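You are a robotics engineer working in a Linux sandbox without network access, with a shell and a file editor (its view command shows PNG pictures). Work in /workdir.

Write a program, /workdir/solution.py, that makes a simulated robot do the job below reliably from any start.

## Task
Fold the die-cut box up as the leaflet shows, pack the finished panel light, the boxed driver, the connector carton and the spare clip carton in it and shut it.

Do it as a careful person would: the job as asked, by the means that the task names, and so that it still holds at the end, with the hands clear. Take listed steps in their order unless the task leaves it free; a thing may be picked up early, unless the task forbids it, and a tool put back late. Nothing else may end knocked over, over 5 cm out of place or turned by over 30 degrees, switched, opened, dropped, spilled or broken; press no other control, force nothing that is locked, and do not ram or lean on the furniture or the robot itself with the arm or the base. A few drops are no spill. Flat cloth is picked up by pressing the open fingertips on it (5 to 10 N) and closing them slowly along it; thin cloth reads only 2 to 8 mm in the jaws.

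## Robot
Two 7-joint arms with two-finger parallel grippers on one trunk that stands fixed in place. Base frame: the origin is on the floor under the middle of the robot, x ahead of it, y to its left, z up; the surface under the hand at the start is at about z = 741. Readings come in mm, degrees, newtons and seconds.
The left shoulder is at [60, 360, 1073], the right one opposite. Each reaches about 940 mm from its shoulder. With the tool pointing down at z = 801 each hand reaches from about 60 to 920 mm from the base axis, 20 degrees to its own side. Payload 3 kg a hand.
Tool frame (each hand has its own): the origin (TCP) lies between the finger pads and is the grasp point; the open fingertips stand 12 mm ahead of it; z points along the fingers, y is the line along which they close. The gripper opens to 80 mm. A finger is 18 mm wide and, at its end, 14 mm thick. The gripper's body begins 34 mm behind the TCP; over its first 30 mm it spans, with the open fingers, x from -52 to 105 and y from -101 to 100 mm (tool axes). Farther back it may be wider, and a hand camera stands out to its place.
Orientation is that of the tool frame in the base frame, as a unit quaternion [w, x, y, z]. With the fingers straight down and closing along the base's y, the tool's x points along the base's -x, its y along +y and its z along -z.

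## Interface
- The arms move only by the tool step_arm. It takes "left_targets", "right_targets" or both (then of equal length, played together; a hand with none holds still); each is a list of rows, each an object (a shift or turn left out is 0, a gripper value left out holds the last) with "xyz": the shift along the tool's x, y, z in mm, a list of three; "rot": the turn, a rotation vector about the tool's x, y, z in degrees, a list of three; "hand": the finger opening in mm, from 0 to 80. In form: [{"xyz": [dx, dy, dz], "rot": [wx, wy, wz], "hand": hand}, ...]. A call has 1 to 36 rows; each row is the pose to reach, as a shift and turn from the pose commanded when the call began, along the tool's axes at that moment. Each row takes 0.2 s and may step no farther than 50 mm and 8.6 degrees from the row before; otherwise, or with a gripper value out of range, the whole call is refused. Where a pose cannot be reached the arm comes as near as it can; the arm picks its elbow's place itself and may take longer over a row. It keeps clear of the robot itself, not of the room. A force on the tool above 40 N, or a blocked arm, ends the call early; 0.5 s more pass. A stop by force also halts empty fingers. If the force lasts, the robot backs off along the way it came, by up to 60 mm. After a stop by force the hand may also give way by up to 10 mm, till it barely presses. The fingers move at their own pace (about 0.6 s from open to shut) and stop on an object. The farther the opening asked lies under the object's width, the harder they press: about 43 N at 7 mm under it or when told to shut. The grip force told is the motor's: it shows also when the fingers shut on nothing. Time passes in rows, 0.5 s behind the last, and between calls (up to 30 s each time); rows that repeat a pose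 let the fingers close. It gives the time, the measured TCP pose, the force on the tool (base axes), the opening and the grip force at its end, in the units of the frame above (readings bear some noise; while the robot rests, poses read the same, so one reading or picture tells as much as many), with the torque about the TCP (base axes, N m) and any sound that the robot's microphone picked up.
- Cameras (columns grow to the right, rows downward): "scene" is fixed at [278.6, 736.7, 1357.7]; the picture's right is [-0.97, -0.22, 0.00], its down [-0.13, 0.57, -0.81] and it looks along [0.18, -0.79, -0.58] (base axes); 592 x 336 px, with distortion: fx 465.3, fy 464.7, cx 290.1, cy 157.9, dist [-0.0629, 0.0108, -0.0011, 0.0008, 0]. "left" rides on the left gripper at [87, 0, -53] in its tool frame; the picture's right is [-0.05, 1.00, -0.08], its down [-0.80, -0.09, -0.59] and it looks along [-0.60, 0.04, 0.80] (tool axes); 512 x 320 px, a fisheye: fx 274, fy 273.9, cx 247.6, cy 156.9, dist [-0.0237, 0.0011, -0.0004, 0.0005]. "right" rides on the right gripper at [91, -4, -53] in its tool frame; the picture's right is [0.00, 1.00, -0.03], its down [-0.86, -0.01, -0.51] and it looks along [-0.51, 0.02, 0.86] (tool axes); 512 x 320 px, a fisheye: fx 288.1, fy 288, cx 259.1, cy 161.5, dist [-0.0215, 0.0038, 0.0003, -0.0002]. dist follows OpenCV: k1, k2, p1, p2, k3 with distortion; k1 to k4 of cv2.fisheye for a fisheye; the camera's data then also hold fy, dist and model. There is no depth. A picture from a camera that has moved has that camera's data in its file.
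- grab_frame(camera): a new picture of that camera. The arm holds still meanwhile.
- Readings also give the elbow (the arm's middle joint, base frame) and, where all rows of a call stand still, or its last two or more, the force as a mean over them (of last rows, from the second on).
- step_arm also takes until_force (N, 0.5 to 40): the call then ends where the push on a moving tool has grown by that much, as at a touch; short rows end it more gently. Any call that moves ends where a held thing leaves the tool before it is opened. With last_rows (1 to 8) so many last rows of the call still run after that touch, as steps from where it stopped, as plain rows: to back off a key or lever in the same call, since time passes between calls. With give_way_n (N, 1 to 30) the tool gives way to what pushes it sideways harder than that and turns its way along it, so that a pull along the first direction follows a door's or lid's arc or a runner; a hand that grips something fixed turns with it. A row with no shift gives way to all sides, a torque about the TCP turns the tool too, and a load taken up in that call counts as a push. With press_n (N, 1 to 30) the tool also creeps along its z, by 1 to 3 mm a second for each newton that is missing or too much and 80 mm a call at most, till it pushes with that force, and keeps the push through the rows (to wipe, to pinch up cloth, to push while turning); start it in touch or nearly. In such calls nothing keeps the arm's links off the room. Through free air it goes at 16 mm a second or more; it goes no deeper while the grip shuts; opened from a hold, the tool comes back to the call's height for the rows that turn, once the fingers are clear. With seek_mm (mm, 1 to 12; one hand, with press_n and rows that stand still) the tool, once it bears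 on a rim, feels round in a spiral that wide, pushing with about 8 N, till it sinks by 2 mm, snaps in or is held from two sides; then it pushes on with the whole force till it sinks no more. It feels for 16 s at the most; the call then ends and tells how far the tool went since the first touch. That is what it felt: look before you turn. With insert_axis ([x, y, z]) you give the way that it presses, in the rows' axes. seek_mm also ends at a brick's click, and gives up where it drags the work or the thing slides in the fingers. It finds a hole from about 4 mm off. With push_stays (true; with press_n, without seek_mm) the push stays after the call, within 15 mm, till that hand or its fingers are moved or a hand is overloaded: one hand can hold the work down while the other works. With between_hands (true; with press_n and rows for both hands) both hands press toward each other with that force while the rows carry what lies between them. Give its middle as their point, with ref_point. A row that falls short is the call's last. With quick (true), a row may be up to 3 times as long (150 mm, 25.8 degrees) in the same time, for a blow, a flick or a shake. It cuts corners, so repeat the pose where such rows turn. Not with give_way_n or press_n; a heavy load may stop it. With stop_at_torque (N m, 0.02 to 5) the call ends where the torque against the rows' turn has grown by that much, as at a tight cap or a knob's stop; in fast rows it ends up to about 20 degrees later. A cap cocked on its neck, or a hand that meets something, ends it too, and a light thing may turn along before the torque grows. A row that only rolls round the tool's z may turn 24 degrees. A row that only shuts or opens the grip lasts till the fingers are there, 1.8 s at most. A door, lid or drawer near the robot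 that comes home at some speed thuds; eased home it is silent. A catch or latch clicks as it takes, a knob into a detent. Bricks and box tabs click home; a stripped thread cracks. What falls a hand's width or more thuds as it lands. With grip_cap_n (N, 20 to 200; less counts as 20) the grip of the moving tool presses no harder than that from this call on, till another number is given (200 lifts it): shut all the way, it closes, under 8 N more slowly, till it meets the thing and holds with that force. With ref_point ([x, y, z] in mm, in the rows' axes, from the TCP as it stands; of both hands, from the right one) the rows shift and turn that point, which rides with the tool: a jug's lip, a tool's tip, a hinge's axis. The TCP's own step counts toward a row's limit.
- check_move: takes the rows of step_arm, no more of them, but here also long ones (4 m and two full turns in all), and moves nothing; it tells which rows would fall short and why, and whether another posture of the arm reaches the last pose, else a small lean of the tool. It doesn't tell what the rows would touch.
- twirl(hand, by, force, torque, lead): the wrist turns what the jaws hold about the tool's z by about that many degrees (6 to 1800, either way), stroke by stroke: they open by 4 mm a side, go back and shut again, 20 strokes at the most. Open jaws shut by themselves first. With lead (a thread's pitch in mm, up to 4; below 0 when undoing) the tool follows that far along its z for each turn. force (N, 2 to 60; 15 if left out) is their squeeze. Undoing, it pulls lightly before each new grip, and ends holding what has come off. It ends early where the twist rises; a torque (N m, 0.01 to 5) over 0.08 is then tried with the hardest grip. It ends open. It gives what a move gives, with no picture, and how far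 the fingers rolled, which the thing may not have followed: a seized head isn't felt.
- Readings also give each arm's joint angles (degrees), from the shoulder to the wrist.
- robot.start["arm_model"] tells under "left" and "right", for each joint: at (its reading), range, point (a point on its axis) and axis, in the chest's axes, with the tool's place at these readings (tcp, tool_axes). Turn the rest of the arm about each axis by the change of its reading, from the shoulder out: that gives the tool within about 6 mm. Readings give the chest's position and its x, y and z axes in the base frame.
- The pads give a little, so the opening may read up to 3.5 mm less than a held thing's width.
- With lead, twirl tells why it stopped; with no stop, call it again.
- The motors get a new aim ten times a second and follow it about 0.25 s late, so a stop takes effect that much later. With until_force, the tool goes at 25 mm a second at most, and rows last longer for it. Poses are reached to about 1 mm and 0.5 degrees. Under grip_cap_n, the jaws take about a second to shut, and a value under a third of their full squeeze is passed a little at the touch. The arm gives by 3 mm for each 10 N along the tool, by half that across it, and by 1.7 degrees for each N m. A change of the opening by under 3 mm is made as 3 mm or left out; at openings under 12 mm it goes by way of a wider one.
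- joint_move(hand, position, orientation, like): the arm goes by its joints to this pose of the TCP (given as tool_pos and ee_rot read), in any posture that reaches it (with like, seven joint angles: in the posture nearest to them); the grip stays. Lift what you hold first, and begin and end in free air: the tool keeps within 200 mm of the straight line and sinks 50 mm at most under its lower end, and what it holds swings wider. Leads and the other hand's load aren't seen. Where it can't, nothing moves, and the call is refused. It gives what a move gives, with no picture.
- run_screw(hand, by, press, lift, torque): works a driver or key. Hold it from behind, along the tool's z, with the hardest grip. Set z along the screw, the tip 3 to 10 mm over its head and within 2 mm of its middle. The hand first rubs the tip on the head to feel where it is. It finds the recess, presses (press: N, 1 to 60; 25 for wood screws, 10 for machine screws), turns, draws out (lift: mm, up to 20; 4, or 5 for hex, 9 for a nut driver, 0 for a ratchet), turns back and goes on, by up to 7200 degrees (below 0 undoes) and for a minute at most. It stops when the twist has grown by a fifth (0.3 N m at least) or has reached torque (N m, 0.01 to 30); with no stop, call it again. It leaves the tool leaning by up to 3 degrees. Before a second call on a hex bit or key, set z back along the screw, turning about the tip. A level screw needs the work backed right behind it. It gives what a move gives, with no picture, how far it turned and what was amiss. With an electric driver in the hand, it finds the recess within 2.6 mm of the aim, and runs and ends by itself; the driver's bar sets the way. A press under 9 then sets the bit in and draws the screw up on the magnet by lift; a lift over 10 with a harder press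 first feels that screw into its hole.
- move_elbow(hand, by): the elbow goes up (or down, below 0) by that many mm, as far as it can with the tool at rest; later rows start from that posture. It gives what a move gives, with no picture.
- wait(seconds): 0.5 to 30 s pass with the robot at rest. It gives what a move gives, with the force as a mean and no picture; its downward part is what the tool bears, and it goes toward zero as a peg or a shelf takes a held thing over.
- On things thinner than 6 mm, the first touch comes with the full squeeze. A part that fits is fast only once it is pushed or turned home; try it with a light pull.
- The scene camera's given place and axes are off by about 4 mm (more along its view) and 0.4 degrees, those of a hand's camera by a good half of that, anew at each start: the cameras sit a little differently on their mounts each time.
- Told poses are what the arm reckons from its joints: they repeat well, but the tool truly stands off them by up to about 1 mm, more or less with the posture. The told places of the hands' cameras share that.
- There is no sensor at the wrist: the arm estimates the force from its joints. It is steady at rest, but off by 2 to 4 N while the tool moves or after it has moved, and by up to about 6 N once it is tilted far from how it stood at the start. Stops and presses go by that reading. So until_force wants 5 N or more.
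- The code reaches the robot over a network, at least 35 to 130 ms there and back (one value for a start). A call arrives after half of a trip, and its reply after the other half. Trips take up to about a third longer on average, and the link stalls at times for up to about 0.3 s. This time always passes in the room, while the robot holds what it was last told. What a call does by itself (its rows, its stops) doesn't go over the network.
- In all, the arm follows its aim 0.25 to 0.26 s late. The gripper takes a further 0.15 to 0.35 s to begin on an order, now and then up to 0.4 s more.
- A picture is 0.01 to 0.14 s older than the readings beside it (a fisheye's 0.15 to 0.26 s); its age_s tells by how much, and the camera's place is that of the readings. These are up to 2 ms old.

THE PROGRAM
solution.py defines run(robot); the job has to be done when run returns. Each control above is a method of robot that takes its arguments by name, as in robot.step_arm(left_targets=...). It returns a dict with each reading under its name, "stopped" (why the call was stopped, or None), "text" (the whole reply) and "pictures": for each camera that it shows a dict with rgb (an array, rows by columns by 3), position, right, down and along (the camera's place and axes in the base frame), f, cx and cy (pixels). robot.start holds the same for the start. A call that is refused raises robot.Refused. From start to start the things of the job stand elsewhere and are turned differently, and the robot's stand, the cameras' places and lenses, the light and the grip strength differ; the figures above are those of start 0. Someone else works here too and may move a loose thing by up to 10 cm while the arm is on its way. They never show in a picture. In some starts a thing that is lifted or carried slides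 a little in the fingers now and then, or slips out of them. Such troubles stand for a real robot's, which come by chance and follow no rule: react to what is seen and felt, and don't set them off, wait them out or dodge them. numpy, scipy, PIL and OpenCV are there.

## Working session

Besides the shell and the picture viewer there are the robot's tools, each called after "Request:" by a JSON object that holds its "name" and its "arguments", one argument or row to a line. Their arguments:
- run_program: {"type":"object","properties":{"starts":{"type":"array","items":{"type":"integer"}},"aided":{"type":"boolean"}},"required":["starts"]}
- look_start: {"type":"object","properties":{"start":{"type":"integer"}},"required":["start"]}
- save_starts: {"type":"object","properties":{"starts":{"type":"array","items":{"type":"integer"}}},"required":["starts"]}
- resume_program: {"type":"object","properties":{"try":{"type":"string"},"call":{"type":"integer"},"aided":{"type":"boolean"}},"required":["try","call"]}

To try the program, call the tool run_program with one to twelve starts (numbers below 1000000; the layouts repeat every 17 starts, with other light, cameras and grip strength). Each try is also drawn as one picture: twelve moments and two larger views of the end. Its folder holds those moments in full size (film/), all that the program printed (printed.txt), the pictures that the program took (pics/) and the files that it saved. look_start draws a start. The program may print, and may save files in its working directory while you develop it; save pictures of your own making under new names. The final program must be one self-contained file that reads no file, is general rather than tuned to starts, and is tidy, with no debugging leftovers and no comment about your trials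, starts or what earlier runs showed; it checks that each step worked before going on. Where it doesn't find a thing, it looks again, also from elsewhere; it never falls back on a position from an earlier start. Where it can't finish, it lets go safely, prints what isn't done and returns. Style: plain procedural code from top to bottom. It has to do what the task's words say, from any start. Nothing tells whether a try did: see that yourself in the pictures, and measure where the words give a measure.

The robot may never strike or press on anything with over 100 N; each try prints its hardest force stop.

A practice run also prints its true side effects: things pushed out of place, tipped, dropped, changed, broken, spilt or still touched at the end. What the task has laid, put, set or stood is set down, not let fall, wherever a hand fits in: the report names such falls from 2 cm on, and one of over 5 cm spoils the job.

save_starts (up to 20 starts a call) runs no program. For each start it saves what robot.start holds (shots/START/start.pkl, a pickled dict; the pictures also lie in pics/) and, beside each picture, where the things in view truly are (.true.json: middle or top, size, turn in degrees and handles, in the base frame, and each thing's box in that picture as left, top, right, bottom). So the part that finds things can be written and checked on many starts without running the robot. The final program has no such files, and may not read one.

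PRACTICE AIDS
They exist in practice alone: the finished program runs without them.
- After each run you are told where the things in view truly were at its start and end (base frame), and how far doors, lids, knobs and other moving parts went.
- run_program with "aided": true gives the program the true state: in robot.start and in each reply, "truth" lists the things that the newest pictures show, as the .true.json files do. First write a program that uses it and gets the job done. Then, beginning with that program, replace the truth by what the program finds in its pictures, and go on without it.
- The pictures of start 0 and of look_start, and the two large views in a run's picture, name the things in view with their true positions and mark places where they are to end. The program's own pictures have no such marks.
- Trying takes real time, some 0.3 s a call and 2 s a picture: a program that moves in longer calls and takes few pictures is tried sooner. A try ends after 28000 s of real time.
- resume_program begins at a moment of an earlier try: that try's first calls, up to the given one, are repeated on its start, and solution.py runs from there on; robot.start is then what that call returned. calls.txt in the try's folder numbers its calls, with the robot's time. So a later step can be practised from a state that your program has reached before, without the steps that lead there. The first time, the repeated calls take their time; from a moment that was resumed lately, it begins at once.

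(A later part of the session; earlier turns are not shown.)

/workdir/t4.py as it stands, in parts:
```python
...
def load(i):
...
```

```bash
cd /workdir && cat lib1.py f1.py f2.py
```

```text
import numpy as np, cv2, pickle
from scipy.spatial.transform import Rotation as Rot

S = {'cmd': {}}
np.set_printoptions(suppress=True, precision=1)
def print(*a):
    with open('log.txt', 'a') as f: f.write(' '.join(map(str, a)) + '\n')
HANDS = ('left', 'right')
Z = np.array([0, 0, 1.0])
def quat_R(q):
    return Rot.from_quat([q[1], q[2], q[3], q[0]]).as_matrix()
def R_quat(R):
    q = Rot.from_matrix(R).as_quat()
    return [float(q[3]), float(q[0]), float(q[1]), float(q[2])]
def unit(v):
    v = np.asarray(v, float); return v / np.linalg.norm(v)
def rot(axis, deg):
    return Rot.from_rotvec(unit(axis) * np.radians(deg)).as_matrix()
def frame(z, x):
    z = unit(z); x = np.asarray(x, float); x = unit(x - z * (x @ z))
    return np.column_stack([x, np.cross(z, x), z])
def pose(h):
    r = S['r']; return np.array(r[h + '_tool_pos'], float), quat_R(r[h + '_ee_rot'])
def force(h):
    return np.array(S['r'][h + '_ft_force'], float)
def init(robot):
    S['robot'] = robot
    S['r'] = robot.start if 'left_tool_pos' in robot.start else robot.wait(seconds=0.5)
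    for h in HANDS: S['cmd'][h] = pose(h)
FLIP = np.diag([1.0, -1, -1])
def angles(h, R):
    """(camera azimuth, lean x, lean y) of a tool orientation, degrees"""
    up = -R[:, 2]
    n = np.hypot(up[0], up[1])
    lean = up[:2] / max(n, 1e-9) * np.degrees(np.arctan2(n, up[2]))
    x = Rot.from_rotvec([lean[1], -lean[0], 0], degrees=True).apply(R[:, 0])
    mid = 110 if h == 'left' else 250
    return np.array([(np.degrees(np.arctan2(x[1], x[0])) - mid + 180) % 360 - 180 + mid, *lean])
def orient(az, lx=0, ly=0):
    return Rot.from_rotvec([-ly, lx, 0], degrees=True).as_matrix() @ rot(Z, az) @ FLIP
def T(az, lu=0, lv=0):
    return S['B'][1] @ orient(az, lu, lv)
def move(left=None, right=None, step=40, turn=8, quiet=False, free=False, **kw):
    """ways: lists of (p, R[, hand]) of equal length"""
    ways = {h: w for h, w in (('left', left), ('right', right)) if w}
    cur = {h: S['cmd'][h] for h in ways}
    dense = {h: [] for h in ways}
    for i in range(len(next(iter(ways.values())))):
        n = 1
        for h, w in ways.items():
            n = max(n, np.linalg.norm(w[i][0] - cur[h][0]) / step, np.linalg.norm(angles(h, w[i][1]) - angles(h, cur[h][1])) / turn)
        n = int(np.ceil(n - 1e-6))
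        while True:
            part = {}
            for h, w in ways.items():
                p0, a0, a1 = cur[h][0], angles(h, cur[h][1]), angles(h, w[i][1])
                part[h] = [(p0 + (w[i][0] - p0) * k / n, orient(*(a0 + (a1 - a0) * k / n)), w[i][2] if len(w[i]) > 2 else None) for k in range(n + 1)]
            if all(Rot.from_matrix(a[1].T @ b[1]).magnitude() < np.radians(8.4) for q in part.values() for a, b in zip(q, q[1:])): break
            n += 1
        for h in ways:
            dense[h] += part[h][1:]; cur[h] = part[h][-1][:2]
    N = len(next(iter(dense.values())))
    for a in range(0, N, 36):
        args = {}
        for h in ways:
            p0, R0 = S['cmd'][h]; rows = []
            for p, R, g in dense[h][a:a + 36]:
                row = {'xyz': (R0.T @ (p - p0)).tolist(), 'rot': Rot.from_matrix(R0.T @ R).as_rotvec(degrees=True).tolist()}
                if g is not None: row['hand'] = float(g)
                rows.append(row)
            args[h + '_targets'] = rows
            S['cmd'][h] = (p, R)
        S['r'] = r = S['robot'].step_arm(**args, **kw); S['n'] = S.get('n', 0) + 1
        for h in ways:
            p1, R1 = pose(h); p, R = S['cmd'][h]
            if not quiet: print(f"#{S['n']} {r['time_s']:.0f}s", h[0], np.round(tobox(p1), 1).tolist(), 'e', np.round(S['B'][1].T @ (p1 - p), 1).tolist(), round(np.degrees(Rot.from_matrix(R1.T @ R).magnitude()), 1), 'F', np.round(S['B'][1].T @ force(h)).astype(int).tolist(), 'w', r[h + '_grip_width'], round(r[h + '_grasp_force']), 'q', [round(k) for k in r[h + '_joint angles']], 'o', np.round(S['B'][1].T @ force('left' if h == 'right' else 'right')).astype(int).tolist(), '' if not r['stopped'] else 'touch' if 'changed by' in r['stopped'] else 'STOP ' + r['stopped'][8:90])
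            if (free and a + 36 >= N) or r['stopped'] or 'press_n' in kw or 'give_way_n' in kw or np.linalg.norm(p1 - p) > 16: S['cmd'][h] = pose(h)
        extra = [l for l in r['text'].split('\n') if not l.startswith(('left_', 'right_', 'time_s', 'chest', 'left joints allow', 'right joints allow', 'stopped in', 'stops so far'))]
        if extra and quiet != 2: print('   TEXT', [e.replace('hand out of reach, approached as far as the arm can', 'OOR') for e in extra])
        r['short'] = 'out of reach' in r['text']
        if r['short']:
            for h in ways: S['cmd'][h] = pose(h)
        if r['stopped'] or r['short']: break
    return r
def go(h, way, **kw):
    return move(**{h: way}, **kw)
def tobox(p):
    return S['B'][1].T @ (p - S['B'][0])
def P(u, v, z):
    return S['B'][0] + S['B'][1] @ np.array([u, v, z], float)
def D(u, v, z):
    return S['B'][1] @ np.array([u, v, z], float)
def truth(cams=('scene',), setbox=False, tag='', quiet=False):
    TT = {}
    for c in cams:
        S['n'] = S.get('n', 0) + 1
        for t in S['robot'].grab_frame(camera=c).get('truth', []): TT[t['name']] = t
    short = lambda n: ''.join(w[0] if w in ('left', 'right') else w[:2].title() for w in n[12:].split())
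    if not quiet: print(f"#{S['n']} TRUTH", tag, ' '.join(sorted(f"{short(n)}={t['now']:.0f}" for n, t in TT.items() if 'now' in t and n.startswith('die') and abs(t['now'])>1.5)), [(t['centre'], t['yaw'], t['tilt']) for n, t in TT.items() if n == 'die-cut box'])
    if setbox and 'die-cut box' in TT: setB(TT)
    return TT
def setB(TT):
    b = TT['die-cut box']; c = np.array(b['centre']); c[2] = S.get('zt', b['foot_top_z'][0])
    S['B'] = (c, rot(Z, b['yaw'] - 180))
def cam_mount(h):
    if ('mount', h) not in S:
        p, R = pose(h); c = S['robot'].grab_frame(camera=h)['pictures'][h]
        u, _, vt = np.linalg.svd(R.T @ np.column_stack([c['right'], c['down'], c['along']]))
        S['mount', h] = R.T @ (c['position'] - p), u @ vt
    return S['mount', h]
def view(h, eye, at, down):
    cp, cR = cam_mount(h)
    z = unit(np.array(at, float) - eye); y = np.array(down, float); y = unit(y - z * (y @ z))
    R = np.column_stack([np.cross(y, z), y, z]) @ cR.T
    return np.array(eye) - R @ cp, R
def st(h):
    p, R = pose(h); print('    ', h, np.round(tobox(p), 1), 'F', np.round(S['B'][1].T @ force(h), 1))

PARK = {'left': (np.array([480, 300, 1030.0]), orient(120)), 'right': (np.array([480, -300, 1030.0]), orient(240))}
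EDGES = {552: 300, 594: 330, 450: 290, 662: 470, 590: 400, 608: 430, 651: 450, 545: 370, 607: 415, 674: 440, 535: 385, 569: 335, 546: 350, 561: 353, 679: 485, 572: 440, 643: 460}
def rise(h, z):
    p, R = S['cmd'][h]
    return np.array([p[0], p[1], max(p[2], S['B'][0][2] + z)]), R
def park(h):
    go(h, [rise(h, 230), PARK[h]], free=True, quiet=True)
def elbow(h, q3):
    q = S['r'][h + '_joint angles']
    if abs(q[2] - q3) > 12:
        p, R = S['cmd'][h]
        s = SIDE[h]
        q1 = np.degrees(np.arctan2(360 - s * p[1], p[0] - 60)) - 0.75 * q3
        like = [q1, abs(q[1]), q3, q[3], -0.8 * q3, q[5], s * (angles(h, R)[0] - 180) + q1 + 1.3 * q3]
        try: S['r'] = S['robot'].joint_move(hand=h, position=p.tolist(), orientation=R_quat(R), like=[float(a) for a in like]); S['n'] += 1
        except S['robot'].Refused as e: print(e)
        S['cmd'][h] = pose(h)
        print('elbow', h, q[2], S['r'][h + '_joint angles'][2])
SIDE = {'left': 1, 'right': -1}
def aside(h):
    S['cmd'][h] = pose(h)
    p, R = rise(h, 100)
    u, v, z = tobox(p)
    s = SIDE[h]
    go(h, [(p + D(0, 15 * s, 0), R), (P(u, s * max(s * v, 135), z + 20), R)], free=True, quiet=True)
    elbow(h, 0)
    go(h, [(P(np.clip(u, 0, 60), s * max(s * v, 230), 235), R)], free=True, quiet=True)
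def hover(h, p, R, w, z=100, q3=None):
    up = rise(h, z)
    u, v, _ = tobox(p)
    s = SIDE[h]
    way = [up + (w,)]
    if tobox(up[0])[2] > 200: way.append((P(u, s * max(s * v, 135), z + 30), R, w))
    way.append((P(u, v, z), R, w))
    if q3 is not None:
        go(h, way, free=True, quiet=True); elbow(h, q3); way = []
    return go(h, way + [(p, R, w)], free=True, quiet=True)
def touch(h, u, v, R, w=0, q3=None):
    cs = [R @ [x, y, 12.4] for x in (-9, 9) for y in (-w / 2 - 14, w / 2 + 14)]
    low = Z * min(c[2] for c in cs)
    hover(h, P(u, v, 9) - low, R, w, q3=q3)
    S['f0'] = force(h)
    go(h, [(P(u, v, -4) - low, R, w)], until_force=5, step=1.5, quiet=True)
def hold(h, u, v, R, F=19, w=0, q3=None):
    touch(h, u, v, R, w, q3=q3)
    S['hold'] = h, F, S['f0'], S['cmd'][h]
    go(h, [S['cmd'][h]] * 10, press_n=float(F - S['f0'] @ R[:, 2]), push_stays=True)
def rehold():
    h, F, f0, (p, R) = S['hold']
    if (force(h) - f0)[2] < 0.6 * F:
        S['cmd'][h] = pose(h)
        go(h, [(p + Z * 5, R)], step=4, quiet=True)
        go(h, [(p - Z * 6, R)], until_force=5, step=1.5, quiet=True)
        go(h, [S['cmd'][h]] * 10, press_n=float(F - f0 @ R[:, 2]), push_stays=True)
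def drag(c, yaw):
    touch('left', 40, 70, T(180))
    touch('right', 60, -190, T(180))
    o, Q = S['B']
    turn = yaw - np.degrees(np.arctan2(Q[1, 0], Q[0, 0]))
    shift = np.array([c[0] - o[0], c[1] - o[1], 0])
    ways = {}
    for h in HANDS:
        p, R = S['cmd'][h]
        ways[h] = [(p - Z * k, R) for k in (1, 2, 3, 4)] + [(o + shift * t + rot(Z, turn * t) @ (p - o) - Z * 4, rot(Z, turn * t) @ R) for t in np.linspace(0, 1, 6)[1:]]
    move(**ways, step=8, turn=2)
    move(left=[rise('left', 120)], right=[rise('right', 120)], free=True, quiet=True)
    truth(('left', 'right'), setbox=True)

def edge_lift(h, edge, out, radius, R0, q3, first, path, back, w=60, load=6.3):
    out = D(*out, 0)
    R0 = rot(np.cross(out, Z), -3) @ R0
    side = np.sign(R0[:, 1] @ out)
    e = P(*edge, 0)
    def at(x, z, g=w, lean=0):
        R = rot(D(-1, 0, 0), lean) @ R0
        return e - out * x + Z * z - R @ [0, g / 2 * side, 12.4], R, g
    hover(h, *at(-6, 7), 90, q3)
    if go(h, [at(-6, -4)], until_force=5, step=1.5, quiet=True)['stopped']:
        e[2] += pose(h)[0][2] - at(0, 0)[0][2]
    d = 6
    for attempt in range(6):
        rehold()
        way = [at(-6, -0.7)]
        for i in range(6):
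            r = go(h, way + [at(d, -0.7)], step=1.4); way = []
            if r[h + '_grasp_force'] > load or r['stopped'] or force(h) @ out > 25: break
            d += min(4, (load + 0.9 - r[h + '_grasp_force']) * 1.6)
        if not r['stopped']:
            r = go(h, [at(d + radius - np.sqrt(radius ** 2 - z ** 2), z) for z in (0.5, 2, 4, 6, 8, 10, 12, 14, 16, 18, 20, 22, 25)] + [at(d - 3 + x, z) for x, z in first], step=4)
            if not r['stopped'] and r[h + '_grasp_force'] > 1.2: break
        go(h, [at(-6, 34), at(-6, 6), at(-6, 3), at(-6, 1.5)], step=12, quiet=True)
        d -= 1.5
        load = min(load + 1.5, 10)
    else: raise SystemExit
    go(h, [at(d - 4 + k[0], *k[1:]) for k in path], step=7)
    go(h, [at(d - 4 + k[0], *k[1:]) for k in back], step=10, free=True, quiet=True)
    truth((h,), tag='free', setbox=True)
    rehold()

def sweep_pose(hinge, out, width, R, t):
    c, n = np.cos(np.radians(t)), np.sin(np.radians(t))
    r = width if t < 90 else width - 13
    z = max(1.5 + r * n - 1.5 * c - (13 + 10 * c if t < 90 else 0), 4)
    return P(*hinge, z + 12.4) + D(*out, 0) * (r * c + 1.5 * n + 9), R, 0

def sweep(h, hinge, out, width, R, tops, back=80):
    at = lambda t: sweep_pose(hinge, out, width, R, t)
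    hover(h, at(30)[0], R, 0, 80)
    way = [at(t) for t in np.linspace(30, 80, 6)]
    for top in tops:
        r = go(h, way + [at(t) for t in (95, 108, 120, 128, top - 12, top - 8, top - 5, top - 2, top)])
        way = [at(t) for t in (125, 105, back)]
    truth((h,), tag='held')
    go(h, way + [at(65), (at(65)[0] + Z * 45, R)], quiet=True, free=True)
    truth((h,), tag='free', setbox=True)

def fold_side(s):
    h, o = ('right', 'left') if s > 0 else ('left', 'right')
    if s < 0: hold(o, 45, -30, T(335, 14, -12), q3=30)
    else: hold(o, -40, 25, T(180, -12, 12), q3=5)
    edge_lift(h, (172.8 * s, -10 * s), (s, 0), 53.3, T(180 + 90 * s), 30 if s > 0 else 5, [(14, 32), (24, 38)], [(36, 40, 42, -8 * s), (53, 42, 24, -14 * s)], [(15, 36, 24, -14 * s), (15, 75, 24, -14 * s)])
    sweep(h, (119.5 * s, -25 * s), (s, 0), 53.3, T(180 if s < 0 else 360, 0, -14 * s), np.linspace(147, 154, 6) + 2 * s)
    aside(h); aside(o)

def fold_ear(s, t):
    h = 'left' if t > 0 else 'right'
    R = T(180 - 90 * t, 3 * s, 0)
    hinge = P(119.5 * s, 94.3 * t, 1.5)
    def at(a, w):
        Q = rot(-R[:, 2], a * s * t)
        return hinge - R[:, 2] * 40 + Q @ D(0, 38 * t, 0), Q @ R, w
    hover(h, at(0, 0)[0] + D(6 * s, 0, 0), R, 56, 95)
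    go(h, [at(0, 20), at(0, 5)])
    go(h, [at(a, 5) for a in np.linspace(0, 120, 16)])
    go(h, [at(a, 5) for a in np.linspace(120, 64, 8)] + [at(60, 30)] * 3 + [(at(60, 30)[0] + Z * 45, at(60, 30)[1])], quiet=True)
    if t > 0: return truth((h,), tag='free', setbox=True)
    R = T(180 - 90 * t)
    hover(h, P(118 * s, 135 * t, 36), R, 56, 85)
    go(h, [(P(118 * s, 70 * t, 36), R, 56)], step=12, quiet=True)
    go(h, [(P(122 * s, 68 * t, 36), R, 30), (P(122 * s, 68 * t, 36), R, 8)])
    go(h, [(P(120 * s, 70 * t, 36), R, 30), (P(120 * s, 70 * t, 36), R, 50), (P(119 * s, 115 * t, 36), R, 56), (P(119 * s, 115 * t, 95), R, 56)], quiet=True, free=True, step=20)
    truth((h,), tag='free', setbox=True)

def fold_front():
    h = 'left'
    hold('right', 0, -38, T(270, 0, -16), q3=30)
    edge_lift(h, (0, 209), (0, 1), 80, T(180), 20, [(12, 35), (26, 47)], [(42, 53), (52, 54)], [(30, 49), (10, 34), (-8, 34)])
    at = lambda a, w: (P(0, 97.5 + 55 * np.cos(np.radians(a)), 45 + 47 * np.sin(np.radians(a))), T(180, 0, a / 15), w)
    go(h, [(P(0, 176, 48), T(180), 76), (P(0, 176, 26), T(180), 76), (P(0, 160, 30), T(180), 76), at(0, 60), at(0, 36), at(0, 12), at(0, 0), at(0, 0), at(0, 0)], step=6)
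    truth((h,))
    go(h, [at(a, 0) for a in np.linspace(0, 91, 14)])
    truth((h,))
    go(h, [at(a, 0) for a in np.linspace(90, 50, 6)] + [at(50, 40)] * 3 + [(at(50, 40)[0] + Z * 45, T(180))], free=True)
    truth((h,), setbox=True)
    roll_over()

def roll_over():
    h = 'left'
    e = lambda a: np.array([np.cos(np.radians(a)), np.sin(np.radians(a))])
    def at(wall, slope, r, lean, w=None):
        top = np.array([97.5, 1.5]) + 53 * e(wall)
        q = top + 7 * e(wall + min(0.8 * (slope - wall), 90)) + r * e(slope) + 1.5 * e(slope - 90)
        R = T(180, 0, lean)
        if w is not None: return P(0, *q) - R @ [0, -w / 2 - 14, 12.4], R, w
        w = (top + 1.5 * e(wall - 90) - q) @ e(wall - 90) / (e(-lean) @ e(wall - 90))
        return P(0, *q) - R @ [0, -w / 2, 12.4], R, w
    p, R, w = at(42, 72, 45, 5, 30)
    hover(h, p + D(0, 22, 0), R, w, 125)
    go(h, [(p, R, w), at(60, 99, 45, 12, 50), at(74, 125, 45, 18, 60), at(77, 150, 45, 22, 56)], step=10)
    truth((h,))
    go(h, [at(77, 160, 29, 22), at(77, 168, 28, 22)], step=4)
    truth((h,))
    go(h, [at(78, 178, 28, 22)], step=2)
    truth((h,))
    go(h, [at(90, 180, 28, 20)], step=2)
    truth((h,))
    go(h, [at(91, 172, 28, 20)], step=2)
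    truth((h,))
    go(h, [at(90, 184, 28, 20)], step=2)
    truth((h,))
    aside('right')
    for a0, a1 in ((184, 200), (200, 220), (220, 245), (245, 260)):
        r = go(h, [at(90, a, 28, np.interp(a, [184, 240], [20, 0])) for a in np.linspace(a0, a1, 7)[1:]])
        truth((h,))
        if r['stopped']: return
    p, R = P(0, 94, 33), T(180)
    go(h, [(p, R, 12), (p, R, 7), (p, R, 7)])
    truth((h,))
    go(h, [(p, R, 40), (p + Z * 70, R, 40)], free=True)
    truth((h,), setbox=True)
```

```bash
cd /workdir && cat f3.py f4.py f5.py; echo ------; cat m_full.py; echo -----; cat m_close.py; echo ----; cat L.sh; cat tr.py
```

```text
Q3 = {'left': 10, 'right': 38}

def arc(a):
    return np.array([0, -np.cos(np.radians(a)), np.sin(np.radians(a))])

def fold_back():
    h, w = 'right', 40
    z0 = 0
    def at(a, r, dz=0, g=w):
        R = T(180, 0, np.interp(a, [0, 40, 88], [-4, -15, -2]))
        return P(*(np.array([0, -97.5, z0 + dz]) + r * arc(a))) - R @ [0, -g / 2, 12.4], R, g
    hover(h, *at(0, 289, 7), 90, 10)
    if go(h, [at(0, 289, -4)], until_force=5, step=1.5)['stopped']:
        z0 = pose(h)[0][2] - at(0, 289)[0][2]
    d = 3
    for i in range(6):
        r = go(h, [at(0, 282.5 - d, -0.7)], step=1.4)
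        if r[h + '_grasp_force'] > 3.5 or r['stopped']: break
        d += min(4, (4.5 - r[h + '_grasp_force']) * 1.6)
    go(h, [at(a, 282.5 - d) for a in (0.3, 1, 2, 3, 4, 5, 6, 8, 10, 12, 14, 16, 18, 20)])
    truth((h, 'left'))
    go(h, [at(a, np.interp(a, [20, 50, 75], [282.5 - d, 272, 260])) for a in np.linspace(23, 88, 20)])
    truth((h, 'left'))
    go(h, [at(88, 260, 0, g) for g in (28, 16, 3, 0, 0, 0)])
    def held(a, flap):
        lean = a + flap - 90
        return P(*(np.array([0, -97.5, 1.5]) + 238.2 * arc(a) + 34.2 * arc(a + flap))), T(180, 0, lean), 0
    go(h, [held(a, 88 - a) for a in np.linspace(85, 1, 20)])
    truth((h, 'left'))
    go(h, [held(1, f) for f in (95, 103, 110, 115, 118, 110, 90, 70, 90, 110, 118)])
    truth((h, 'left'))
    go(h, [held(1, 80), held(12, 60)])
    p, R, _ = held(12, 60)
    go(h, [(p, R, 30)] * 4 + [(p - R[:, 2] * 130, R, 30)], step=12)
    truth((h, 'left', 'scene'))

def shift_tray(c, yaw):
    h = 'left'
    R = T(90)
    hover(h, P(-120, -40, 42), R, 30, 100)
    go(h, [(P(-120, -40, 42), R, 0)] * 5, grip_cap_n=200)
    S['B'] = np.array([*c, S['B'][0][2]]), rot(Z, yaw)
    go(h, [(P(-120, -40, 42.5), T(90), 0)], step=12, turn=2)
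    go(h, [(P(-120, -40, 42.5), T(90), 30)] * 4 + [(P(-120, -40, 100), T(90), 30)], free=True)
    truth((h,), setbox=True)

def fold_wing(s, top=167):
    h, o = ('right', 'left') if s > 0 else ('left', 'right')
    v = -262
    hold(o, -52 * s, v + 34 * s, T(270 - 90 * s, -16 * s, 13 * s), q3=Q3[o])
    edge_lift(h, (157.5 * s, v), (s, 0), 42.5, T(180 + 90 * s), Q3[h], [(14, 28), (20, 31)], [(28, 32, 46, -9 * s), (36, 32, 32, -18 * s)], [(10, 28, 24, -18 * s), (-10, 45, 24, -18 * s)], load=9.3 if s > 0 else 6)
    R = T(180 if s < 0 else 360, 0, -14 * s)
    at = lambda t: sweep_pose((115 * s, v - 12 * s), (s, 0), 42.5, R, t)
    hover(h, at(20)[0], R, 0, 60)
    go(h, [at(t) for t in np.linspace(20, top - 15, 13)] + [at(t) for t in np.linspace(top - 12, top, 5)])
    truth((h,), tag='held')
    go(h, [at(t) for t in np.linspace(top, 65, 8)] + [(at(65)[0] + Z * 55, R)], quiet=True, free=True)
    truth((h,), tag='free', setbox=True)

def away(h):
    S['cmd'][h] = pose(h)
    p, R = rise(h, 110)
    s = SIDE[h]
    go(h, [(p + D(0, 8 * s, 0), R), (p + D(0, 150 * s, 20), R)], free=True, quiet=True)

def pack_lamp(c, yaw):
    h = 'left'
    hold('right', 0, -190, T(270), 12, q3=10)
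    R = orient(180 + yaw)
    g = np.array(c) + Z * 58
    go(h, [rise(h, 260), (g + Z * 90, R, 70), (g, R, 70)], step=25, free=True)
    f0 = force(h)
    go(h, [(g, R, 0)] * 6, grip_cap_n=200)
    go(h, [(g + Z * 85, R, 0)] + [(g + Z * 85, R, 0)] * 3, step=10)
    print(force(h) - f0, [t for n, t in truth((h,), quiet=True).items() if 'light' in n])
    a = 35
    al, n = np.array([0, np.cos(np.radians(a)), np.sin(np.radians(a))]), np.array([0, -np.sin(np.radians(a)), np.cos(np.radians(a))])
    q = np.array([24, 89.3, 56.8]) + al * (58 - 29) + n * 18
    R = T(0, 0, 90 - a)
    go(h, [(P(24, 120, 235), T(0)), (P(*q) + D(0, -2, 70), R), (P(*q) + D(0, -2, 10), R)])
    go(h, [(P(*q) + D(0, -2, -6), R)], until_force=5, step=1.5)
    lamp('down')
    p = S['cmd'][h][0]
    go(h, [(p, R, w) for w in (36, 38, 42, 46, 50, 54, 54, 54)])
    lamp('open')
    go(h, [(p + D(*al) * 55, R), (p + D(*al) * 55 + Z * 40, R)], step=12)
    lamp('free')

def lamp(tag):
    TT = truth(('left', 'right'), quiet=True)
    t = TT['finished panel light']
    print(tag, tobox(np.array(t['centre'])), t['yaw'], t['tilt'], t['foot_top_z'], TT['die-cut box']['centre'])

def seat_lamp():
    h = 'left'
    R = T(90)
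    aside('right')
    hold('right', 0, -270, T(270), 14, q3=10)
    go(h, [(P(25, 160, 170), R, 0), (P(25, 135, 110), R, 0)], free=True)
    go(h, [(P(25, v, z), R, 0) for v, z in ((112, 102), (104, 96), (98, 92))], step=2.5)
    lamp('push')
    go(h, [(P(25, -35, 90), R, 0), (P(25, -35, 64), R, 0)], free=True)
    f0 = force(h)
    go(h, [(P(25, -35, 45), R, 0)], until_force=5, step=1.5)
    p = S['cmd'][h][0]
    go(h, [(p, R)] * 3 + [(p + D(0, -30, 0), R)], press_n=float(6 + f0[2]), step=2)
    go(h, [rise(h, 110)], free=True)
    lamp('drag')

def carton(name, c, yaw, u, v, az, w):
    h = 'right'
    a = (yaw + 90 - 130) % 180 + 130
    R = orient(a)
    g = np.array([c[0], c[1], S['B'][0][2] + 20])
    go(h, [rise(h, 150), (g + Z * 130, R, min(w + 20, 80)), (g + Z * 30, R)], free=True)
    go(h, [(g, R)], step=6)
    go(h, [(g, R, 0)] * 7, grip_cap_n=20)
    go(h, [(g + Z * 130, R), (P(u, v, 150), T(az)), (P(u, v, 85), T(az))], free=True)
    go(h, [(P(u, v, 32), T(az))], step=5, until_force=6)
    go(h, [(P(u, v, 20), T(az))], step=1.5, until_force=5)
    p, R = S['cmd'][h]
    go(h, [(p, R, w + 6)] * 4 + [(p + Z * 80, R)], step=10, free=True)
    t = truth((h,), quiet=True).get(name)
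    print(name, t and (tobox(np.array(t['centre'])), t['yaw'], t['tilt']))

def pinch_side(v):
    hover('left', P(-120, v, 44), T(90), 26, 100, q3=10)
    go('left', [(P(-120, v, 44), T(90), 0)] * 5, grip_cap_n=200)

def on_lid(a, u, r, up):
    return P(*(np.array([u, -97.5, 1.5]) + r * arc(a) + up * arc(a + 90)))

def raise_back():
    h = 'right'
    at = lambda a, w: (on_lid(a, 117, 170, 30), T(270, 0, a - 18), w)
    hover(h, *at(0, 30), 110, q3=25)
    go(h, [at(0, 0)] * 5, grip_cap_n=200)
    go(h, [at(a, 0) for a in np.linspace(0, 64, 24)])
    truth((h, 'left'))
    go(h, [at(a, 0) for a in np.linspace(60, 29, 7)] + [at(29, 30)] * 4)
    p, R, w = at(29, 30)
    go(h, [(p - R[:, 2] * 60, R, w)], free=True, step=15)
    return truth((h, 'left'))

def fold_flap(a0):
    h = 'right'
    def at(a, flap, w, out=26):
        return on_lid(a, 0, 238.2, 0) + D(*arc(a + flap)) * out, T(180, 0, a + flap - 90), w
    go(h, [(on_lid(a0, 40, 260, 140), T(220, 0, -20), 76), at(a0, 12, 76, 85)], free=True)
    go(h, [at(a0, 12, 76)], step=10)
    go(h, [at(a0 + 6, 6, 40), at(a0 + 12, 0, 10)] + [at(a0 + 12, 0, 0)] * 4, step=10)
    truth((h, 'left'))
    go(h, [at(a0 + 12 - t * (a0 + 11), t * 90, 0) for t in np.linspace(0, 1, 20)] + [at(1, f, 0) for f in (97, 104, 111, 118)])
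    truth((h, 'left'))
    go(h, [at(1 + t * 24, 118 - t * 58, 0) for t in np.linspace(0, 1, 10)] + [at(25, 60, 40)] * 4 + [at(25, 60, 40, 100)], free=True)
    return truth((h, 'left'))

def press_flap(tops):
    h = 'right'
    def at(f, r, lean, w):
        R = T(180, 0, lean)
        return on_lid(0, 0, 238.2, 0) + D(*(arc(f) * r - 1.5 * arc(f + 90))) - R @ [0, -w / 2, 12.4], R, w
    go(h, [at(118, 14, 28, 8), at(118, 16, 24, 14), at(118, 19, 18, 20), at(120, 23, 12, 26), at(122, 27, 6, 32), at(125, 30, 0, 36)])
    for top in tops:
        go(h, [at(f, 30, 0, 36) for f in np.linspace(125, top, 12)])
        truth((h,))
        go(h, [at(f, 30, 0, 36) for f in np.linspace(top, 105, 6)])
    p, R, w = at(80, 30, 0, 50)
    go(h, [(p, R, w), (p + Z * 90, R, w)], step=10, free=True)
    truth((h,))

def lid_point(a, b, r, off=1.5):
    return P(*(np.array([0, -97.5, 1.5]) + 53 * arc(a) + r * arc(a + b) - off * arc(a + b + 90)))

def relift():
    h = 'right'
    def at(a, flap, w, out=32):
        return on_lid(a, 0, 238.2, 0) + D(*arc(a + flap)) * out, T(180, 0, a + flap - 90), w
    go(h, [at(0, 92, 40, 80), at(0, 92, 40)] + [at(0, 92, 0)] * 5, step=15)
    go(h, [at(t * 56, 92 - 17 * t, 0) for t in np.linspace(0, 1, 14)])
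    go(h, [at(t * 56, 92 - 17 * t, 0) for t in np.linspace(1, 0.25, 8)] + [at(14, 88, 40)] * 4 + [at(14, 88, 40, 80)], free=True)
    truth((h, 'left'))

def behind(t, r, lean=-35, w=76):
    R = T(180, 0, lean)
    return lid_point(min(t, 90), max(t - 90, 0), r) - R @ [0, -w / 2, 12.4], R, w

def swing():
    h = 'right'
    go(h, [(behind(4, 215)[0] + Z * 110, *behind(4, 215)[1:])], free=True)
    elbow(h, 0)
    go(h, [behind(10, 215)], step=15)
    go(h, [behind(4.5, 210), behind(4.5, 176)], until_force=6, step=4)
    go(h, [behind(t, np.interp(t, [5, 30, 90], [176, 168, 160])) for t in np.linspace(5, 60, 16)])
    go(h, [behind(t, np.interp(t, [5, 30, 90], [176, 168, 160])) for t in np.linspace(60, 100, 12)])
    truth((h, 'left'))

def corner(t, f, r=130, e=26, dv=0, more=0):
    a = np.radians(f)
    d = np.array([185.2 + e * np.cos(a) + 1.5 * np.sin(a) - r, e * np.sin(a) - 1.5 * np.cos(a) + 1.5])
    p, R, w = behind(t, r, t - 180 + np.degrees(np.arctan2(d[1], d[0])), np.hypot(*d) + more)
    return p + D(0, dv, 0), R, w
------

def run(robot):
    init(robot)
    TT = {t['name']: t for t in robot.start['truth']}
    setB(TT)
    edge = EDGES[int(S['B'][0][0])]
    c = max(edge + 125, 480), min(20, TT['finished panel light']['centre'][1] - 345)
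    park('left'); park('right')
    for i in range(3):
        drag(c, -9)
        if np.linalg.norm(S['B'][0][:2] - c) < 12 and abs(S['B'][1][1, 0] + 0.15) < 0.05: break
    aside('left')
    fold_side(-1)
    fold_side(1)
    hold('right', 0, -170, T(270), 15, q3=10)
    fold_ear(1, 1); fold_ear(-1, 1)
    hold('left', 0, 140, T(90), 15, q3=5)
    aside('right')
    fold_ear(1, -1); fold_ear(-1, -1)
    aside('left'); aside('right')
    fold_front()
-----

def run(robot):
    init(robot)
    S['B'] = (np.array([500, 69, 731.0]), rot(Z, -10.3))
    S['n'] = 0
    p, R = S['cmd']['left']
    go('left', [(p, R, 26)] * 4 + [(p + Z * 70, R, 26), (P(0, 170, 160), T(90, 0, 20), 0), (P(0, 330, 170), T(90, 0, 40), 0)], free=True)
    swing()
    go('right', [behind(102, 150, -45), corner(105, 90, more=12)], step=8)
    for t0, t in ((105, 130), (130, 150), (150, 163), (163, 169)):
        r = go('right', [corner(k, np.interp(k, [105, 130], [95, 106]), dv=np.interp(k, [105, 160], [0, 10])) for k in np.linspace(t0, t, 8)], until_force=12)
        truth(('left',))
        if r['stopped']: return
    for t0, t in ((169, 175), (175, 181)):
        r = go('right', [behind(k, 140, -10, 76) for k in np.linspace(t0, t, 8)], until_force=12, step=4)
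        truth(('left',))
    go('right', [S['cmd']['right']] * 10, press_n=12)
    truth(('left',))
    go('right', [rise('right', 130)], step=5)
    truth(('left',))
----
#!/bin/bash
d=$(ls -d runs/* | tail -1); echo $d; tr -d ',' < $d/log.txt | sed -e 's/\.0\([] ]\)/\1/g' | cut -c1-${1:-140}
import json,glob,pickle
def truths(s):
    T={}
    for f in glob.glob(f'shots/{s}/pics/*.true.json'):
        d=json.load(open(f))
        for t in (d if isinstance(d,list) else d.get('things',d)): T[t['name']]=t
    return T
E=[300,330,290,470,400,430,450,370,415,440,385,335,350,353,485,440,460]
if __name__=='__main__':
    for s in range(17):
        T=truths(s);g=lambda n:[int(x) for x in T[n]['centre'][:2]]+[int(T[n]['yaw'])] if n in T else None
        b=g('die-cut box');b[2]=b[2]%360-180
        print(s,'edge',E[s],'box',b,'lamp',g('finished panel light'),g('boxed driver'),g('connector carton'),g('spare clip carton'))
```

```bash
cd /workdir && python3 tr.py && cat shots/12/pics/000_scene.true.json | head -c 5000; ls shots/12/pics runs | tail -30
```

```text
0 edge 300 box [552, 45, -14] lamp [522, 340, -4] [542, -375, 158] [326, -329, 51] [408, -363, -94]
1 edge 330 box [594, -31, -5] lamp [540, 247, -3] [390, -475, -179] [487, -505, 40] [768, -539, 174]
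2 edge 290 box [450, 150, 3] lamp [509, 491, -4] [590, -259, 52] [410, -312, -133] [742, -240, 125]
3 edge 470 box [662, 85, -9] lamp [669, 366, 3] [934, -261, 78] [757, -503, -8] [749, -401, 81]
4 edge 400 box [590, -99, -29] lamp [666, 219, -6] [640, -439, -131] [473, -512, -135] [716, -553, 139]
5 edge 430 box [608, -6, -21] lamp [645, 289, -7] [607, -486, 68] [671, -496, -8] [459, -470, 168]
6 edge 450 box [651, 77, -38] lamp [642, 366, 2] [883, -453, -113] [514, -429, 28] [698, -463, 30]
7 edge 370 box [545, 85, 19] lamp [536, 384, 6] [865, -284, -160] [652, -403, -48] [490, -290, 127]
8 edge 415 box [607, 23, -11] lamp [624, 336, 0] [572, -496, -91] [840, -404, 8] [561, -387, 99]
9 edge 440 box [674, 55, -4] lamp [609, 308, 6] [648, -501, -114] [635, -372, 168] [766, -399, 137]
10 edge 385 box [535, 10, 8] lamp [569, 374, 2] [778, -315, 7] [528, -412, 38] [664, -393, 48]
11 edge 335 box [569, 15, -38] lamp [577, 302, -6] [638, -348, -177] [360, -449, -175] [456, -406, -8]
12 edge 350 box [546, 13, -10] lamp [522, 382, 4] [453, -428, -17] [631, -510, -179] [709, -329, -95]
13 edge 353 box [561, 4, 2] lamp [555, 278, 2] [723, -574, -124] [515, -452, -122] [748, -425, -171]
14 edge 485 box [679, -60, -2] lamp [672, 352, 1] [908, -394, -175] [882, -334, 29] [660, -492, 32]
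15 edge 440 box [572, -99, 1] lamp [630, 195, -3] [501, -583, -101] [890, -531, -8] [730, -548, 178]
16 edge 460 box [643, -86, -18] lamp [682, 248, -5] [741, -622, 58] [748, -483, 112] [567, -576, 108]
{"time_s": 0.0, "things": [{"name": "die-cut box", "centre": [546.0, 13.0, 733.0], "size": [239.0, 195.0, 3.0], "yaw": 170.0, "tilt": 0, "foot_top_z": [731.0, 734.0], "box": [219, 129, 310, 181]}, {"name": "finished panel light", "centre": [522.0, 382.0, 820.0], "size": [170.0, 170.0, 36.0], "yaw": 4.0, "tilt": 92, "foot_top_z": [734.0, 905.0], "box": [177, 65, 217, 108]}, {"name": "die-cut box inside", "top": [545.0, 11.0, 734.0], "size": [212.0, 158.0], "yaw": 170.0}, {"name": "boxed driver", "centre": [453.0, -428.0, 742.0], "size": [70.0, 36.0, 22.0], "yaw": -17.0, "tilt": 0, "foot_top_z": [731.0, 753.0], "box": [317, 235, 347, 257]}, {"name": "connector carton", "centre": [631.0, -510.0, 741.0], "size": [42.0, 30.0, 20.0], "yaw": -179.0, "tilt": 0, "foot_top_z": [731.0, 751.0], "box": [393, 223, 412, 241]}, {"name": "spare clip carton", "centre": [709.0, -329.0, 741.0], "size": [42.0, 34.0, 20.0], "yaw": -95.0, "tilt": 0, "foot_top_z": [731.0, 751.0], "box": [364, 177, 382, 193]}, {"name": "die-cut box right side", "centre": [402.0, 37.0, 733.0], "moves": "turns", "axis": [0.17, 0.99, 0.0], "pivot": [428.0, 33.0, 733.0], "now": 0.0, "shut_open": [90.0, 0.0], "box": [205, 148, 242, 187]}, {"name": "die-cut box right front ear", "centre": [423.0, 159.0, 733.0], "handles": [[431.0, 181.0, 733.0]], "moves": "turns", "axis": [0.99, -0.17, 0.0], "pivot": [417.0, 130.0, 733.0], "now": 0.0, "shut_open": [90.0, 0.0], "box": [201, 139, 219, 153]}, {"name": "die-cut box front wall", "centre": [567.0, 135.0, 733.0], "moves": "turns", "axis": [0.99, -0.17, 0.0], "pivot": [562.0,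 109.0, 733.0], "now": -0.0, "shut_open": [90.0, 0.0], "box": [214, 121, 282, 148]}, {"name": "die-cut box wall top", "centre": [572.0, 165.0, 733.0], "moves": "turns", "axis": [0.99, -0.17, 0.0], "pivot": [571.0, 161.0, 733.0], "now": -0.0, "shut_open": [90.0, 0.0], "box": [214, 120, 274, 139]}, {"name": "die-cut box inner wall", "centre": [577.0, 194.0, 733.0], "handles": [[580.0, 212.0, 733.0]], "moves": "turns", "axis": [0.99, -0.17, 0.0], "pivot": [572.0, 168.0, 733.0], "now": -0.0, "shut_open": [90.0, 0.0], "box": [210, 114, 274, 138]}, {"name": "die-cut box right back ear", "centre": [381.0, -85.0, 733.0], "handles": [[382.0, -108.0, 733.0]], "moves": "turns", "axis": [-0.99, 0.17, 0.0], "pivot": [385.0, -55.0, 733.0], "now": 0.0, "shut_open": [90.0, 0.0], "box": [227, 181, 249, 198]}, {"name": "die-cut box back wall", "centre": [525.0, -110.0, 733.0], "moves": "turns", "axis": [-0.99, 0.17, 0.0], "pivot": [529.0, -83.0, 733.0], "now": -0.0, "shut_open": [90.0, 0.0], "box": [242, 158, 318, 193]}, {"name": "die-cut box lid", "centre": [505.0, -227.0, 733.0], "moves": "turns", "axis": [-0.99, 0.17, 0.0], "pivot": [521.0, -136.0, 733.0], "now": 0.0, "shut_open": [90.0, 0.0], "box": [251, 168, 350, 233]}, {"name": "die-cut box lid flap", "centre": [486.0, -340.0, 733.0], "handles": [[483.0, -355.0, 733.0]], "moves": "turns", "axis": [-0.99, 0.17, 0.0], "pivot": [490.0, -318.0, 733.0], "now": 0.0, "shut_open": [90.0, 0.0], "box": [281, 204, 354, 242]}, {"name": "spring clip", "centre": [450.0, 371.0, 819.0], "handles": [[442.0, 382.0, 820.0]], "moves": "turns", "axis": [0.0, -0.04, 1.0], "pivot": [463.0, 363.0, 819.0], "now": -0.0, "shut_open": [0.0, 140.0], "box": [179, 93, 188, 99]}]}057_start12
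058_start12
059_start12
060_start12
061_start12
062_start12
063_start12
064_start12
065_start12
066_start12
067_start12
068_start0
068_start1
068_start2
068_start3
068_start4
068_start5
068_start6
068_start7

shots/12/pics:
000_left.json
000_left.png
000_left.true.json
000_right.json
000_right.png
000_right.true.json
000_scene.json
000_scene.png
000_scene.true.json
```

```bash
cd /workdir && cat > t5.py <<'EOF'
import pickle,cv2,numpy as np
rows=[]
for i in (0,3,5):
    V=pickle.load(open(f'runs/068_start{i}/survey.pkl','rb'))
    rows.append(np.hstack([c['rgb'][...,::-1] for c in V]))
cv2.imwrite('v/a.png',np.vstack(rows))
EOF
python3 t5.py; cat solution.py | tail -30
```

```text
    if setbox and 'die-cut box' in TT: setB(TT)
    return TT
def setB(TT):
    b = TT['die-cut box']; c = np.array(b['centre']); c[2] = S.get('zt', b['foot_top_z'][0])
    S['B'] = (c, rot(Z, b['yaw'] - 180))
def cam_mount(h):
    if ('mount', h) not in S:
        p, R = pose(h); c = S['robot'].grab_frame(camera=h)['pictures'][h]
        u, _, vt = np.linalg.svd(R.T @ np.column_stack([c['right'], c['down'], c['along']]))
        S['mount', h] = R.T @ (c['position'] - p), u @ vt
    return S['mount', h]
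def view(h, eye, at, down):
    cp, cR = cam_mount(h)
    z = unit(np.array(at, float) - eye); y = np.array(down, float); y = unit(y - z * (y @ z))
    R = np.column_stack([np.cross(y, z), y, z]) @ cR.T
    return np.array(eye) - R @ cp, R
def st(h):
    p, R = pose(h); print('    ', h, np.round(tobox(p), 1), 'F', np.round(S['B'][1].T @ force(h), 1))

def run(robot):
    init(robot)
    S['B'] = (np.zeros(3), np.eye(3))
    out = []
    for x, lean in ((440, 20), (600, 5)):
        for h, y in (('left', 230), ('right', -360)):
            go(h, [(np.array([x, y, 1080.0]), orient(180, lean), 80)], free=True)
        for h in HANDS:
            r = robot.grab_frame(camera=h)
            out.append(dict(r['pictures'][h], hand=h, pose=pose(h), truth=r.get('truth')))
    pickle.dump(out, open('survey.pkl', 'wb'))
```

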